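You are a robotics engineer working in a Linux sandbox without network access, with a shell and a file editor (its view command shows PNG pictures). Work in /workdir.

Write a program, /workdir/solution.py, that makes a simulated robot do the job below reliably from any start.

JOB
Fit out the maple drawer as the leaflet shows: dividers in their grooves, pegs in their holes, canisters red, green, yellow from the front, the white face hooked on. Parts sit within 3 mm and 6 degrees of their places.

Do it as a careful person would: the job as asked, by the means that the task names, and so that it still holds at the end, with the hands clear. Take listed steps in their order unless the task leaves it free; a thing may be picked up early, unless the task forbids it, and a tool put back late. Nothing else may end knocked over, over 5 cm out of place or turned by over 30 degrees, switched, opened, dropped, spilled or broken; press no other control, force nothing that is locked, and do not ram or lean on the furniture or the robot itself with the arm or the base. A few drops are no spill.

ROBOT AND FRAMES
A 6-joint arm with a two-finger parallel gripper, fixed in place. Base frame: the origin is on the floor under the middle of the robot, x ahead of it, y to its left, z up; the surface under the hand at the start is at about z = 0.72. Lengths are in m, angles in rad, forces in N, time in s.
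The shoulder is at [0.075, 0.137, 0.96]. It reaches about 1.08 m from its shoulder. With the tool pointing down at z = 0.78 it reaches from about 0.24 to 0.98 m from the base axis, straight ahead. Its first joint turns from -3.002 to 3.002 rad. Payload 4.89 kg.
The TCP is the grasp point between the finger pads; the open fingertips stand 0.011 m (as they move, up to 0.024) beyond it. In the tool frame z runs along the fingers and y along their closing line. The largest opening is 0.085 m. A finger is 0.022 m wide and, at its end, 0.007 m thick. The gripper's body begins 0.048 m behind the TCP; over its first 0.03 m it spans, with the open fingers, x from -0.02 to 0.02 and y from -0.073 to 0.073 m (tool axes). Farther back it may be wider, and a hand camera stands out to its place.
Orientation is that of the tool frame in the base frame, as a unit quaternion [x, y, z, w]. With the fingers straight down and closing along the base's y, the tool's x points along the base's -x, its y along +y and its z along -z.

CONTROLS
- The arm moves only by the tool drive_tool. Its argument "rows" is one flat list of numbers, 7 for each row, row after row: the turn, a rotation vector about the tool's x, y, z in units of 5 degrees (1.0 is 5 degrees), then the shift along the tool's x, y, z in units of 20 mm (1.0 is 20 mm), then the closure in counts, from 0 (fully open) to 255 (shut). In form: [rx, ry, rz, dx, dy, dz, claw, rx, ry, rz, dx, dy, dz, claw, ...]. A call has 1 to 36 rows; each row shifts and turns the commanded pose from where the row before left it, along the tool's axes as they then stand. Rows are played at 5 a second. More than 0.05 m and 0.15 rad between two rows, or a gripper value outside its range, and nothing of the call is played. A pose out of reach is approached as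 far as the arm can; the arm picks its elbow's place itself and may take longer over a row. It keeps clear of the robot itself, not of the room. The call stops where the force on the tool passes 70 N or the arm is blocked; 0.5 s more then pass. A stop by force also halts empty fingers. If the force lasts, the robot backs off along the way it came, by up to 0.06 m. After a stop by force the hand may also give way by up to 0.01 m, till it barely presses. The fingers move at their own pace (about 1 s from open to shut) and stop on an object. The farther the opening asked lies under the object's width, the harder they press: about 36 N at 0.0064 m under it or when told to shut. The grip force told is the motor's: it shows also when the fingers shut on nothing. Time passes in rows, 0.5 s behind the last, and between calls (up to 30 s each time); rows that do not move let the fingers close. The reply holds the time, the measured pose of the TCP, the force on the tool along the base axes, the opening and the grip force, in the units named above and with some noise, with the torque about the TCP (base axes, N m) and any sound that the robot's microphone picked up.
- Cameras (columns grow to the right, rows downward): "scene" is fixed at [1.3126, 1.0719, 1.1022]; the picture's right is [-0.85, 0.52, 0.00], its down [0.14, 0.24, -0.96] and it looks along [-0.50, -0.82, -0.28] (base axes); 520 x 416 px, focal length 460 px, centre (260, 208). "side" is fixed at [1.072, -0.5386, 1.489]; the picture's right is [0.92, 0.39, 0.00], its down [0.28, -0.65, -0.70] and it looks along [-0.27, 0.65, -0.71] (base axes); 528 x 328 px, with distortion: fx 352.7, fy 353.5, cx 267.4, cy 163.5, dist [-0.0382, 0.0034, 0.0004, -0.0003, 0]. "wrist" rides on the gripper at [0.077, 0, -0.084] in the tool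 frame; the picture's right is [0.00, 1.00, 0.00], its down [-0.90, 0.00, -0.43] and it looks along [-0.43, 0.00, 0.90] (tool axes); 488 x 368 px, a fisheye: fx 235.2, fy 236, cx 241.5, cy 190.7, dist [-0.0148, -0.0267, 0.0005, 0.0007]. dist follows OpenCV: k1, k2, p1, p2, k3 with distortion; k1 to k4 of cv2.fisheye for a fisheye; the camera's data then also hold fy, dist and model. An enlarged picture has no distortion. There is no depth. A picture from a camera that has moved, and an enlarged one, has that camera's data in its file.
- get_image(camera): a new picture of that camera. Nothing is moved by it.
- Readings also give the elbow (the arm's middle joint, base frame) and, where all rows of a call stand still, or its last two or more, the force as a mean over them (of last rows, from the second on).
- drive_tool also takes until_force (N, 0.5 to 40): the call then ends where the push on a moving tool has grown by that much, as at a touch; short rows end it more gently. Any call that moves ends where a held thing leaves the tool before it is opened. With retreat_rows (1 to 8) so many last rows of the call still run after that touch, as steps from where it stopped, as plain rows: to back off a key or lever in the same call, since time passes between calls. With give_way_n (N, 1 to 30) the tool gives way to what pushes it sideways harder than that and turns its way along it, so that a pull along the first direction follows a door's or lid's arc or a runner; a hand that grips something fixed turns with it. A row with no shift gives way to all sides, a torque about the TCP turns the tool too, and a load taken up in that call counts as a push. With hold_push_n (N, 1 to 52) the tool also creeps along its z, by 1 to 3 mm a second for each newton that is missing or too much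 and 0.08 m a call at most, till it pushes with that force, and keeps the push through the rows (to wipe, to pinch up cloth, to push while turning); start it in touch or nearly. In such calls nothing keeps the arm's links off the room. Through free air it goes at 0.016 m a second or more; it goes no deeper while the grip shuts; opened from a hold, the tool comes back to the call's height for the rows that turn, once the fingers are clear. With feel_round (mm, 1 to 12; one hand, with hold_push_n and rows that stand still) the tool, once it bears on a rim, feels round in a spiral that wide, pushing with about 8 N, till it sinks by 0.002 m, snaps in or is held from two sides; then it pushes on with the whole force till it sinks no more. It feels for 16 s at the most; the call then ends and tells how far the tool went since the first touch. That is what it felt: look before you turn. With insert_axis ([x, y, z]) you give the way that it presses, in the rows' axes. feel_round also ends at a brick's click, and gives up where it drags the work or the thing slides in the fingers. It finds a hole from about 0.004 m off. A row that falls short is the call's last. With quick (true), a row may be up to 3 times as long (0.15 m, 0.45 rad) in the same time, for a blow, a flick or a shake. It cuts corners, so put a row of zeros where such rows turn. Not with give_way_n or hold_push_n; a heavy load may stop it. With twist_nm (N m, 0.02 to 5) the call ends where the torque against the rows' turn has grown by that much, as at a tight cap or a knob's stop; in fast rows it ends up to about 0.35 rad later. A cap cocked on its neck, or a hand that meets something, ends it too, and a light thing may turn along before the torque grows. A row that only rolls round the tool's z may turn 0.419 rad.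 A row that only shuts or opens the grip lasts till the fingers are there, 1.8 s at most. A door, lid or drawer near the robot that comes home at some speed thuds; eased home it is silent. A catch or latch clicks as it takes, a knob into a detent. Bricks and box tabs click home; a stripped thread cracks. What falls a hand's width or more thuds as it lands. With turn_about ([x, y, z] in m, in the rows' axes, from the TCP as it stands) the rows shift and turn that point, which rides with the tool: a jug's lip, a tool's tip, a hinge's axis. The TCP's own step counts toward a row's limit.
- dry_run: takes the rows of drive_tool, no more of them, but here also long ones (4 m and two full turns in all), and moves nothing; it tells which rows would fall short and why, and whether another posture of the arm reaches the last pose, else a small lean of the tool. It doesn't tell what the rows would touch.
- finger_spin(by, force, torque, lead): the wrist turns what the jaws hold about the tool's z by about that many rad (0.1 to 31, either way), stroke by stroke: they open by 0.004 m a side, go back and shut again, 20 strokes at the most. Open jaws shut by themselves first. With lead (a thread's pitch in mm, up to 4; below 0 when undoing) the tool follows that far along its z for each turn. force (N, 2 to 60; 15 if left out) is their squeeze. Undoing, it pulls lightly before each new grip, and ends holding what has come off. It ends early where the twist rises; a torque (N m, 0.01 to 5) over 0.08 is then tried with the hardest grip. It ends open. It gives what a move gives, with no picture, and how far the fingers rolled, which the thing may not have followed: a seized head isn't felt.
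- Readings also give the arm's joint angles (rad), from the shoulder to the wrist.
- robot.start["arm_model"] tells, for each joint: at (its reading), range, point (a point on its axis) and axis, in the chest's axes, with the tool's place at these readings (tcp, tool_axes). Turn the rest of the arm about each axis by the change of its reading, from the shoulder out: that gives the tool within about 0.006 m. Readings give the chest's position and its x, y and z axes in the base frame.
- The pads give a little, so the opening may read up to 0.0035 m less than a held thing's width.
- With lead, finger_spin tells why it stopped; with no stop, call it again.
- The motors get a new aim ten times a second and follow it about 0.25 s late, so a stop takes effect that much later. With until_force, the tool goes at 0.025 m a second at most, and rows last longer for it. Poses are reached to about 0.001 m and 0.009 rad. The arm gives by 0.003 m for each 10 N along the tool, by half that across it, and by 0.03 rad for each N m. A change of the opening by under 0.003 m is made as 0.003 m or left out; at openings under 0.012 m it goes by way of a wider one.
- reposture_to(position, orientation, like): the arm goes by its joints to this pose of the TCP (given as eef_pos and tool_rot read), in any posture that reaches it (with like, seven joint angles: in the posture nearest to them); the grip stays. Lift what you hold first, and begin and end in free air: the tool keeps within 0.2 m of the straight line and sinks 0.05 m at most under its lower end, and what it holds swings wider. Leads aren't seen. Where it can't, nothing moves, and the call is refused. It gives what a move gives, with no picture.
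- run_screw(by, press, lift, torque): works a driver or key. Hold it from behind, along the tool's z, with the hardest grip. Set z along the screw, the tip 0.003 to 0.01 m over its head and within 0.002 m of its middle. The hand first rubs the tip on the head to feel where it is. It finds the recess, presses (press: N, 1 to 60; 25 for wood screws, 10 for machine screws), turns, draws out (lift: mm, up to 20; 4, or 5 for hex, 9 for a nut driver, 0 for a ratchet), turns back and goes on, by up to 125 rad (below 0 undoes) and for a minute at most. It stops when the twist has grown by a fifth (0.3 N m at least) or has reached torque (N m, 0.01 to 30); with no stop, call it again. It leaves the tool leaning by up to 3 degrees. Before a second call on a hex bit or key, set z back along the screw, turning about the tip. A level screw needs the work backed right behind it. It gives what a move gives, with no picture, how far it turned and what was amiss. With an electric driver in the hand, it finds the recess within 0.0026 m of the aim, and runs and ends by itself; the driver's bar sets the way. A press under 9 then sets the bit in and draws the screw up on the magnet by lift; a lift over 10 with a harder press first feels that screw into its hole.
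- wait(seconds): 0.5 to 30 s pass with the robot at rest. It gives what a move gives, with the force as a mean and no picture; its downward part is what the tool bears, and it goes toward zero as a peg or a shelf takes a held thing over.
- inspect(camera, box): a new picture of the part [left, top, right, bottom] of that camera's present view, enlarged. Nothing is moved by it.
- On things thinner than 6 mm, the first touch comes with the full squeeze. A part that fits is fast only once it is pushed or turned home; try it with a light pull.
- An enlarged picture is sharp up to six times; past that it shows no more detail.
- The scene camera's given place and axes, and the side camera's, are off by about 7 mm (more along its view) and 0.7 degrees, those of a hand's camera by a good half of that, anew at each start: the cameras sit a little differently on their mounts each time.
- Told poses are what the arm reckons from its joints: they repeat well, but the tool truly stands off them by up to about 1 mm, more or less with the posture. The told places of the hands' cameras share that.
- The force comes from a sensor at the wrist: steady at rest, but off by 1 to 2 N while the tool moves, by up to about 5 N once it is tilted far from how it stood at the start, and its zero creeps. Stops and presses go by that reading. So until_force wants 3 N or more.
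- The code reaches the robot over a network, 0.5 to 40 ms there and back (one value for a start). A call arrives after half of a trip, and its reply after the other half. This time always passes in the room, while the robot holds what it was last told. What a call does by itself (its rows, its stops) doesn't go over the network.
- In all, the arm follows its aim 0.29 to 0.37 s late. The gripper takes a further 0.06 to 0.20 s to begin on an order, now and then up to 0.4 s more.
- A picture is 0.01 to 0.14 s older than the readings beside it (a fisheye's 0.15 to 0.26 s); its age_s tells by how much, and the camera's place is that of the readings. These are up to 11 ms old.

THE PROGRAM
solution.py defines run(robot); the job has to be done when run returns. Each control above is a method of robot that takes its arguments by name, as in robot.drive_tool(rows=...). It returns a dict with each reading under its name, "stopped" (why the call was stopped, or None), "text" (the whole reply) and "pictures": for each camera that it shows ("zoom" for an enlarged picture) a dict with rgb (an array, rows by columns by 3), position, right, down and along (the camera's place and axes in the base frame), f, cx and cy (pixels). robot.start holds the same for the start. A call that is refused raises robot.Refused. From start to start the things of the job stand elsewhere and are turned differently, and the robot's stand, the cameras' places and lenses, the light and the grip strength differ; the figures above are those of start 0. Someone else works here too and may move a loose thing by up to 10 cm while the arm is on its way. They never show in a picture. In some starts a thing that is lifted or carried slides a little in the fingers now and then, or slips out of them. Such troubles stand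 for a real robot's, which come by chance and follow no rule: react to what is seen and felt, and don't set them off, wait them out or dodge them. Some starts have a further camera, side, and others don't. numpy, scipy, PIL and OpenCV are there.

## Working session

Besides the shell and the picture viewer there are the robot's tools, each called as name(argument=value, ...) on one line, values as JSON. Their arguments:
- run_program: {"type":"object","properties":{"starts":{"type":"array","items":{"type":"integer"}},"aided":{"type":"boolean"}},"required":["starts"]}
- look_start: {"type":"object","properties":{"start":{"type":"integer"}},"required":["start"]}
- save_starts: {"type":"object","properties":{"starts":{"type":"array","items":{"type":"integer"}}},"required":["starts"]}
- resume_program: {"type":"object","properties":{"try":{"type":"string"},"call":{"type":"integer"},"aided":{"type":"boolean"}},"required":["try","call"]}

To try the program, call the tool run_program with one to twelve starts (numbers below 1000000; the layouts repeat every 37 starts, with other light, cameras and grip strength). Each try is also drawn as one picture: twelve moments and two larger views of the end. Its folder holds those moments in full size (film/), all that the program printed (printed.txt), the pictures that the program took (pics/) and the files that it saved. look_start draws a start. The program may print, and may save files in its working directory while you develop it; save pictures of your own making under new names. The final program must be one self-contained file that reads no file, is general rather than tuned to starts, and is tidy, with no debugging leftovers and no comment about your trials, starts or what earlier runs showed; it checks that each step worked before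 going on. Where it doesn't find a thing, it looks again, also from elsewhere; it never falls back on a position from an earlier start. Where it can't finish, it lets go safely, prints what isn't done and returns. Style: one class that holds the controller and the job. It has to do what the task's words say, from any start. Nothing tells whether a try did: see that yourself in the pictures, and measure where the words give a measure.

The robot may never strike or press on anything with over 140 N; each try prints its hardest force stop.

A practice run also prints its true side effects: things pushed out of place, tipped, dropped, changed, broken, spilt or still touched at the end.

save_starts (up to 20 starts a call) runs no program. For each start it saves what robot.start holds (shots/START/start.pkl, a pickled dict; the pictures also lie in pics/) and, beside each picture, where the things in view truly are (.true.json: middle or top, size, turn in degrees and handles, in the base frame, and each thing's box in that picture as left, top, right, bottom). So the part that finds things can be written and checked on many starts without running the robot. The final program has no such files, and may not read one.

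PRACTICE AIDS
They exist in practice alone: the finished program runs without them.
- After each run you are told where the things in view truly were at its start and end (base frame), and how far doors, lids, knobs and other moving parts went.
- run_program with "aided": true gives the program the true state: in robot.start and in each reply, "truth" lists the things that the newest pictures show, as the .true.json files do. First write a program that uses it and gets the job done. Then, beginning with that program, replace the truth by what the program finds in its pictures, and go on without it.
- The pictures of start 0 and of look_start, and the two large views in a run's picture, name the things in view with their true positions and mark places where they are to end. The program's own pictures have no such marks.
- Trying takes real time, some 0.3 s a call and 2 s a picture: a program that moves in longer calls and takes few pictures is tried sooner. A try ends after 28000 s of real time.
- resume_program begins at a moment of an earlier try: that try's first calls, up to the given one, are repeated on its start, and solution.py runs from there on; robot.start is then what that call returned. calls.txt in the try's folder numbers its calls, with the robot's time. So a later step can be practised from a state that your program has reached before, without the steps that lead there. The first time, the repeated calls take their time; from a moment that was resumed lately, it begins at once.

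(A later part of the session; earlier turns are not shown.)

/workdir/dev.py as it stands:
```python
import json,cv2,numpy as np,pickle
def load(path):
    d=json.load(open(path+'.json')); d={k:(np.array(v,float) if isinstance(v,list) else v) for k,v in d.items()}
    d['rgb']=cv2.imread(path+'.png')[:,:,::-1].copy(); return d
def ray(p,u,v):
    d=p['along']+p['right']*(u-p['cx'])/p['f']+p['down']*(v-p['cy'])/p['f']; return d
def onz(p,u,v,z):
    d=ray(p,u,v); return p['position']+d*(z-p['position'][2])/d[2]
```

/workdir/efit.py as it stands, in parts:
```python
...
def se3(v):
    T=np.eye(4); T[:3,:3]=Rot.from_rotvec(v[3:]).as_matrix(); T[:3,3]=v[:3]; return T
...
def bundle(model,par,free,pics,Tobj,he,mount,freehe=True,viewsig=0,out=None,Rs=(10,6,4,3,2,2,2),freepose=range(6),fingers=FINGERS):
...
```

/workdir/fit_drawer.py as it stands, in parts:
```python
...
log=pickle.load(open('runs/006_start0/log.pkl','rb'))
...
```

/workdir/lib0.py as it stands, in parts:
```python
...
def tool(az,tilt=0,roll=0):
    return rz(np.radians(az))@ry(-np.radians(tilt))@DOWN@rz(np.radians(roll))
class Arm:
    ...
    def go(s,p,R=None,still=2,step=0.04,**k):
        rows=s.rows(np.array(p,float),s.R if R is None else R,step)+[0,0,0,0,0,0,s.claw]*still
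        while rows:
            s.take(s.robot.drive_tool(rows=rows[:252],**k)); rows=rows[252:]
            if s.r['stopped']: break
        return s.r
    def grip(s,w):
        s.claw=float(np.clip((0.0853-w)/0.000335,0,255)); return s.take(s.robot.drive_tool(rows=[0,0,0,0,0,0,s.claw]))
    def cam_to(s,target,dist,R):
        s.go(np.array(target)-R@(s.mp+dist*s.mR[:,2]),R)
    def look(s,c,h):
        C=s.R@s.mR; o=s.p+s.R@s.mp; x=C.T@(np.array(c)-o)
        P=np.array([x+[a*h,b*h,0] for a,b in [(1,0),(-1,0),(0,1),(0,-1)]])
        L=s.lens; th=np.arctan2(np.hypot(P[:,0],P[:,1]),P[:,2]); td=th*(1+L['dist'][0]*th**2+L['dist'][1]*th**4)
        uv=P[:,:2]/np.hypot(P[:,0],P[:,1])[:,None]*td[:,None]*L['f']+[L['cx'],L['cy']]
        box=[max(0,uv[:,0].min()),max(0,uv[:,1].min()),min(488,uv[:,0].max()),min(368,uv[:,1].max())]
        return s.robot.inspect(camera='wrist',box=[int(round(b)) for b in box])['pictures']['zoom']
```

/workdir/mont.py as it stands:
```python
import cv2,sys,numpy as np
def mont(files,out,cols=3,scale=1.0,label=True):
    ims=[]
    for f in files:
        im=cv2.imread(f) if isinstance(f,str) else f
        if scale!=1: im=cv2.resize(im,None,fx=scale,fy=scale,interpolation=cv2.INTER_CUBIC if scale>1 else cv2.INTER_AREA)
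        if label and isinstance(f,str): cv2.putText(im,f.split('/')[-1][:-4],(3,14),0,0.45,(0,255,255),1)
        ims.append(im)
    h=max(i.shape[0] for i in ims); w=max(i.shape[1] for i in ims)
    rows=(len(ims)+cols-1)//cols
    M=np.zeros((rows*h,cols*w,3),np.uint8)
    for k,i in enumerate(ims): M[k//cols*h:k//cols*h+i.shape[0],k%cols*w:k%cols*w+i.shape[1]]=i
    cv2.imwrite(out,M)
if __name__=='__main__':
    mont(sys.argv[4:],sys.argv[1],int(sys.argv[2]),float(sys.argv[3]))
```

View /workdir/view/a.png

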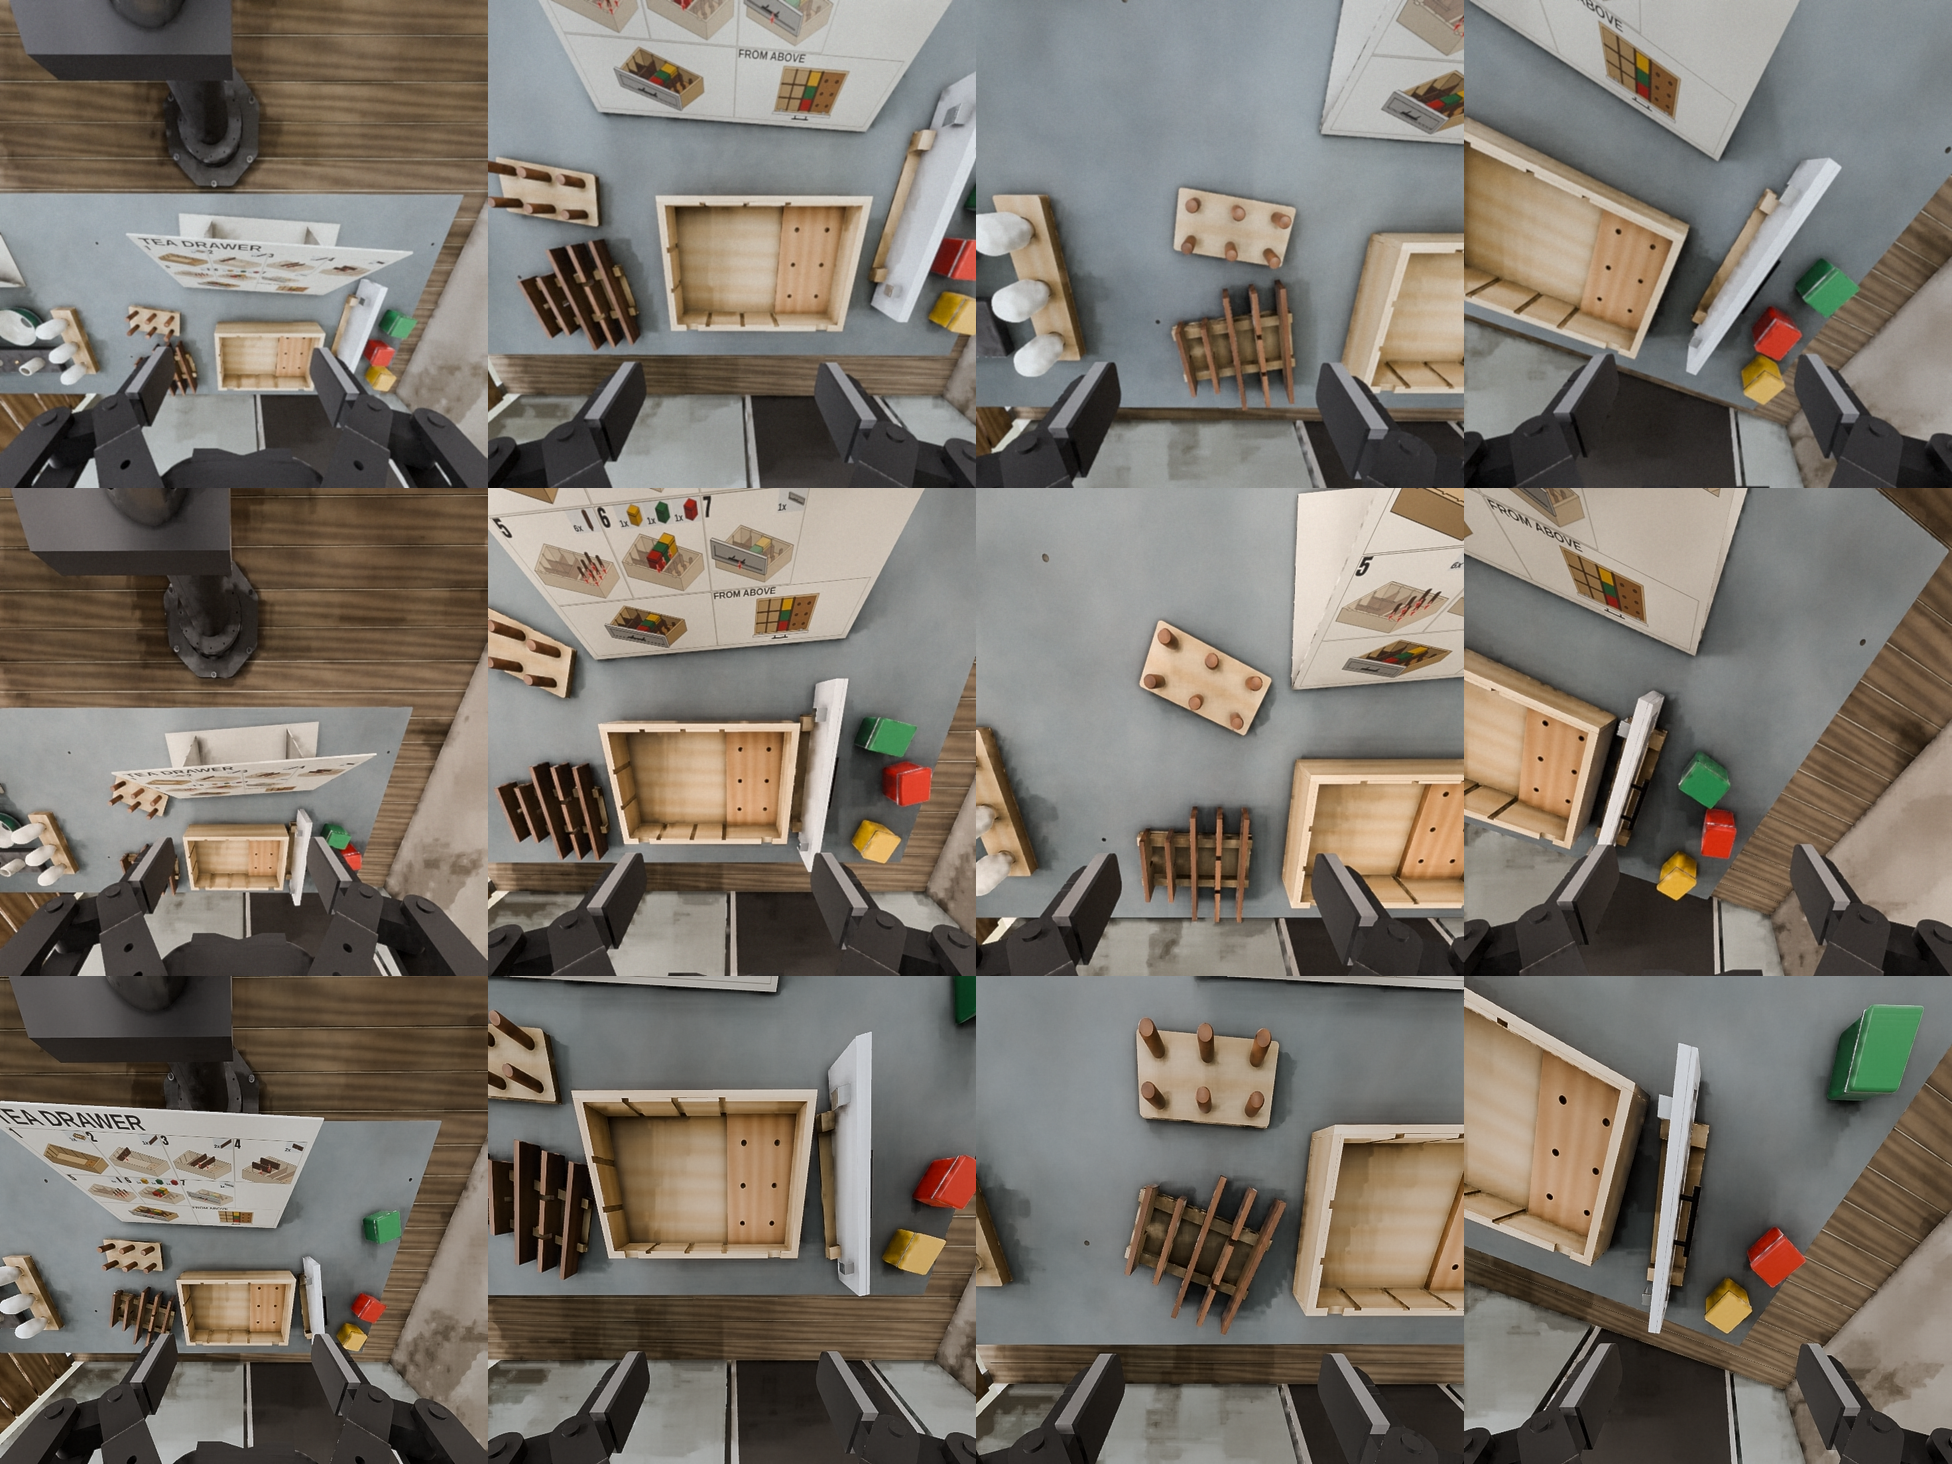

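```bash
cd /workdir; cat > f3.py <<'E'
import efit
from fit_drawer import *
par={k:v/1000 for k,v in dict(X=112,Y=162,xi=100,yl=-150,yr=150,gw=9.2,gd=4,nw=22,nd=6,F=8,B=20,g1=-92.6,g2=-26.5,g3=36.4,s1=-34,s2=34,ny=122,hx=62,hx0=0,h1=69,h2=123,hr=4.3,by=41.9).items()}
pics=[l['pic'] for l in log[:18]]; T=se3(np.array([.817,.23,.7205,0,0,0])); h=np.array([.3,3.9,-1,-6.4,-1.4,0])/1000
P,T,h=bundle(drawer,par,[],pics,T,h,mount,Rs=(5,3,2),viewsig=.0003)
P,T,h=bundle(drawer,P,list(par)[2:],pics,T,h,mount,Rs=(2,2),viewsig=.0003)
for d in (-.5,.5):
    q=[dict(p,cx=p['cx']+d,cy=p['cy']+d) for p in pics]; print(d); bundle(drawer,P,[],q,T,h,mount,Rs=(2,2),viewsig=1e-9+.0003)
E
python3 f3.py | grep -v '^ \['
cat lib0.py > solution.py; cat >> solution.py <<'E'
def run(robot):
    import pickle
    A=Arm(robot); log=[]
    def rec(p,name): log.append(dict(p=A.p,R=A.R,w=A.r['gripper_width'],pic=p,name=name))
    def ext(cam,c,h,name):
        L=robot.start['pictures'][cam]; x=np.array([L['right'],L['down'],L['along']])@(np.array(c)-L['position']); u=x[:2]/x[2]*L['f']+[L['cx'],L['cy']]; k=h/x[2]*L['f']
        rec(robot.inspect(camera=cam,box=[int(u[0]-k),int(u[1]-k),int(u[0]+k),int(u[1]+k)])['pictures']['zoom'],name)
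    def box(b,name): rec(robot.inspect(camera='wrist',box=b)['pictures']['zoom'],name)
    def pick(p,R,w,name,lift,boxes,h):
        p=np.array(p); A.go([p[0],p[1],.92],R); A.grip(w); A.go(p,step=.02); print(name,'down',A.p,A.F); A.grip(0); A.go(A.p); print('shut',A.r['gripper_width'],A.r['grip_force'],A.F,A.r['torque'])
        A.go(p+[0,0,lift],step=.01); print('up',A.r['gripper_width'],A.F,A.r['torque'])
        for b in boxes: box(b,name)
        ext('scene',A.p-[0,0,.03],h,name); ext('side',A.p-[0,0,.03],h,name)
        A.go(p+[0,0,.001],step=.008,until_force=6,still=0); print('back',A.p,A.F); A.grip(w); A.go([p[0],p[1],.92])
    A.go([.6,.08,1.06]); A.go([.75,0,1.0])
    pick([.730,-.080,.794],tool(0),.03,'peg',.08,[[200,170,284,290]],.04)
    pick([.9-.024*np.cos(.174),-.201-.024*np.sin(.174),.775],tool(10),.022,'short',.09,[[150,60,334,300]],.07)
    pick([.880,-.083,.775],tool(10),.022,'long',.09,[[150,0,334,260],[60,0,424,330]],.11)
    A.go([.73,.3,.95],tool(0))
    pick([.691,.625,.790],tool(-11+90),.08,'can',.09,[[130,110,354,300]],.05)
    pick([.731,.495,.829],tool(-3.6),.035,'face',.09,[[150,0,334,260],[60,0,424,330]],.18)
    pickle.dump(log,open('log.pkl','wb'))
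    A.go([.80,.33,.9],tool(0)); A.grip(0); A.go([.80,.365,.812]); A.go([.80,.39,.812],step=.002,until_force=12,still=0); print('push',A.p,A.F); A.go(A.p); print(A.p,A.F); A.go([.80,.365,.812]); A.go([.8,.36,.95])
    A.cam_to([.58,.27,.77],.2,tool(0,-25)); rec(A.look([.575,.26,.765],.06),'leaf'); pickle.dump(log,open('log.pkl','wb'))
E
```

```text
rms 0.163 inl 0.92 n 6747
{}
pose [0.817  0.23   0.7211] [ 0.03 -0.09 -0.07] he [-0.1   4.08 -1.2  -6.64  0.05 -3.98] sd [0.42 0.47 0.99 0.44 1.27 2.65]
[[ 0.1  -0.09  0.2  -0.1  -0.05  0.28]
rms 0.155 inl 0.92 n 6744
{'xi': (100.0, 0.02), 'yl': (-150.13, 0.03), 'yr': (149.95, 0.11), 'gw': (9.17, 0.04), 'gd': (3.97, 0.04), 'nw': (21.96, 0.22), 'nd': (5.96, 0.42), 'F': (8.25, 0.09), 'B': (19.96, 0.17), 'g1': (-92.65, 0.05), 'g2': (-26.55, 0.09), 'g3': (36.35, 0.06), 's1': (-33.93, 0.05), 's2': (34.0, 0.06), 'ny': (121.99, 0.12), 'hx': (61.94, 0.07), 'hx0': (0.06, 0.07), 'h1': (69.04, 0.09), 'h2': (123.0, 0.11), 'hr': (4.23, 0.04), 'by': (41.86, 0.05)}
pose [0.817  0.23   0.7211] [ 0.03 -0.09 -0.08] he [-0.09  4.13 -1.26 -6.49  0.01 -3.89] sd [0.43 0.47 0.99 0.48 1.3  2.69]
[[ 0.06 -0.08  0.22 -0.1   0.02  0.34]
-0.5
rms 0.18 inl 0.91 n 6741
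{}
pose [0.8169 0.2299 0.7214] [ 0.03 -0.05 -0.19] he [ 0.    4.1  -1.41 -5.89 -1.21 -2.21] sd [0.41 0.47 0.99 0.45 1.25 2.63]
[[ 0.08  0.    0.2  -0.26  0.2   0.27]
0.5
rms 0.17 inl 0.91 n 6740
{}
pose [0.8171 0.2301 0.7207] [ 0.03 -0.14  0.06] he [-0.25  4.13 -0.97 -6.96  1.5  -6.06] sd [0.41 0.47 0.99 0.45 1.26 2.64]
[[ 0.08 -0.12  0.18  0.17 -0.14  0.41]
```

run_program(starts=[0])

```text
start 0: the program ran to its end; ended at 113 s after 74 calls; force stops 0; side effects: none; picture: runs/008_start0/film.png
truly, at the start (base frame, m): long notched divider middle [0.879, -0.083, 0.748], turned 100.0 degrees; long plain divider middle [0.872, -0.043, 0.748], turned 100.0 degrees; long plain divider middle [0.886, -0.122, 0.748], turned 100.0 degrees; short notched divider middle [0.9, -0.201, 0.748], turned 100.0 degrees; short notched divider middle [0.893, -0.161, 0.748], turned 100.0 degrees; walnut cup peg middle [0.712, -0.188, 0.759], turned 81.0 degrees; walnut cup peg middle [0.665, -0.181, 0.759], turned 81.0 degrees; walnut cup peg middle [0.721, -0.134, 0.759], turned 81.0 degrees; walnut cup peg middle [0.673, -0.126, 0.759], turned 81.0 degrees; walnut cup peg middle [0.729, -0.08, 0.759], turned 81.0 degrees; walnut cup peg middle [0.682, -0.072, 0.759], turned 81.0 degrees; red canister middle [0.799, 0.6, 0.754], turned 86.0 degrees; green canister middle [0.691, 0.625, 0.754], turned 79.0 degrees; yellow canister middle [0.906, 0.64, 0.754], turned 80.0 degrees; white drawer face middle [0.73, 0.5, 0.771], turned 177.0 degrees; leaflet middle [0.501, 0.19, 0.853], turned 87.0 degrees
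truly, at the end (base frame, m): long notched divider middle [0.879, -0.082, 0.748], turned 100.0 degrees; long plain divider middle [0.872, -0.043, 0.748], turned 100.0 degrees; long plain divider middle [0.886, -0.122, 0.748], turned 100.0 degrees; short notched divider middle [0.899, -0.202, 0.748], turned 100.0 degrees; short notched divider middle [0.893, -0.161, 0.748], turned 100.0 degrees; walnut cup peg middle [0.712, -0.188, 0.759], turned 81.0 degrees; walnut cup peg middle [0.665, -0.181, 0.759], turned 81.0 degrees; walnut cup peg middle [0.721, -0.134, 0.759], turned 81.0 degrees; walnut cup peg middle [0.673, -0.126, 0.759], turned 81.0 degrees; walnut cup peg middle [0.73, -0.08, 0.759], turned 81.0 degrees; walnut cup peg middle [0.682, -0.072, 0.759], turned 81.0 degrees; red canister middle [0.799, 0.6, 0.754], turned 86.0 degrees; green canister middle [0.69, 0.624, 0.754], turned 79.0 degrees; yellow canister middle [0.906, 0.64, 0.754], turned 80.0 degrees; white drawer face middle [0.73, 0.499, 0.771], turned 176.0 degrees; leaflet middle [0.501, 0.19, 0.853], turned 87.0 degrees
peg down [ 0.7296 -0.0801  0.7944] [-0.13 -0.16  0.07]
shut 0.0155 35.6 [-0.38 -0.13  0.34] [-0.03, -0.07, -0.01]
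up 0.0155 [-0.21  0.32 -0.09] [-0.08, -0.02, -0.02]
back [ 0.7305 -0.0804  0.7948] [0.3 0.  0.2]
short down [ 0.8777 -0.2051  0.7756] [-0.11 -0.21 -0.1 ]
shut 0.0081 36.1 [-0.24 -0.25  0.04] [0.0, -0.06, 0.0]
up 0.0081 [-0.12 -0.19 -0.56] [0.04, 0.02, -0.01]
back [ 0.8768 -0.2056  0.7756] [ 0.   0.  -0.1]
long down [ 0.8804 -0.0836  0.7756] [-0.07 -0.13 -0.07]
shut 0.0081 36.0 [-0.1   0.08  0.18] [-0.01, 0.0, 0.01]
up 0.0081 [ 0.11 -0.17 -0.47] [0.03, 0.06, -0.02]
back [ 0.8806 -0.0828  0.7761] [ 0.  -0.2 -0.3]
can down [0.6908 0.6246 0.7906] [ 0.17  0.09 -0.17]
shut 0.0639 35.4 [0.   0.01 0.1 ] [0.02, -0.02, 0.0]
up 0.0639 [-0.28  0.09 -1.01] [-0.06, -0.03, -0.02]
back [0.6902 0.6243 0.7911] [ 0.   0.3 -0.9]
face down [0.7313 0.4942 0.8294] [ 0.03  0.26 -0.06]
shut 0.018 36.2 [0.01 0.48 0.47] [-0.03, -0.01, 0.01]
STOP stopped in row 5: the held thing left the tool; the commanded pose is now the measured one
up 0.0 [-0.5  0.3 -0.3] [-0.08, -0.05, -0.02]
STOP stopped in row 6: the force on the tool changed by as much as was asked; the commanded pose now lies on the row's line, as far along as the tool got
back [0.7314 0.4946 0.8395] [0.1 0.1 0.9]
STOP stopped in row 9: the force on the tool changed by as much as was asked; the commanded pose now lies on the row's line, as far along as the tool got
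push [0.8006 0.3752 0.8142] [ 0.   0.4 -0.1]
[0.8006 0.3752 0.8145] [ 0.11  0.12 -0.22]
```

```bash
cd /workdir; D=$(ls -d runs/*_start0 | tail -1); python3 mont.py view/a.png 5 0.8 $D/pics/*zoom.png
```

```text
(no output)
```

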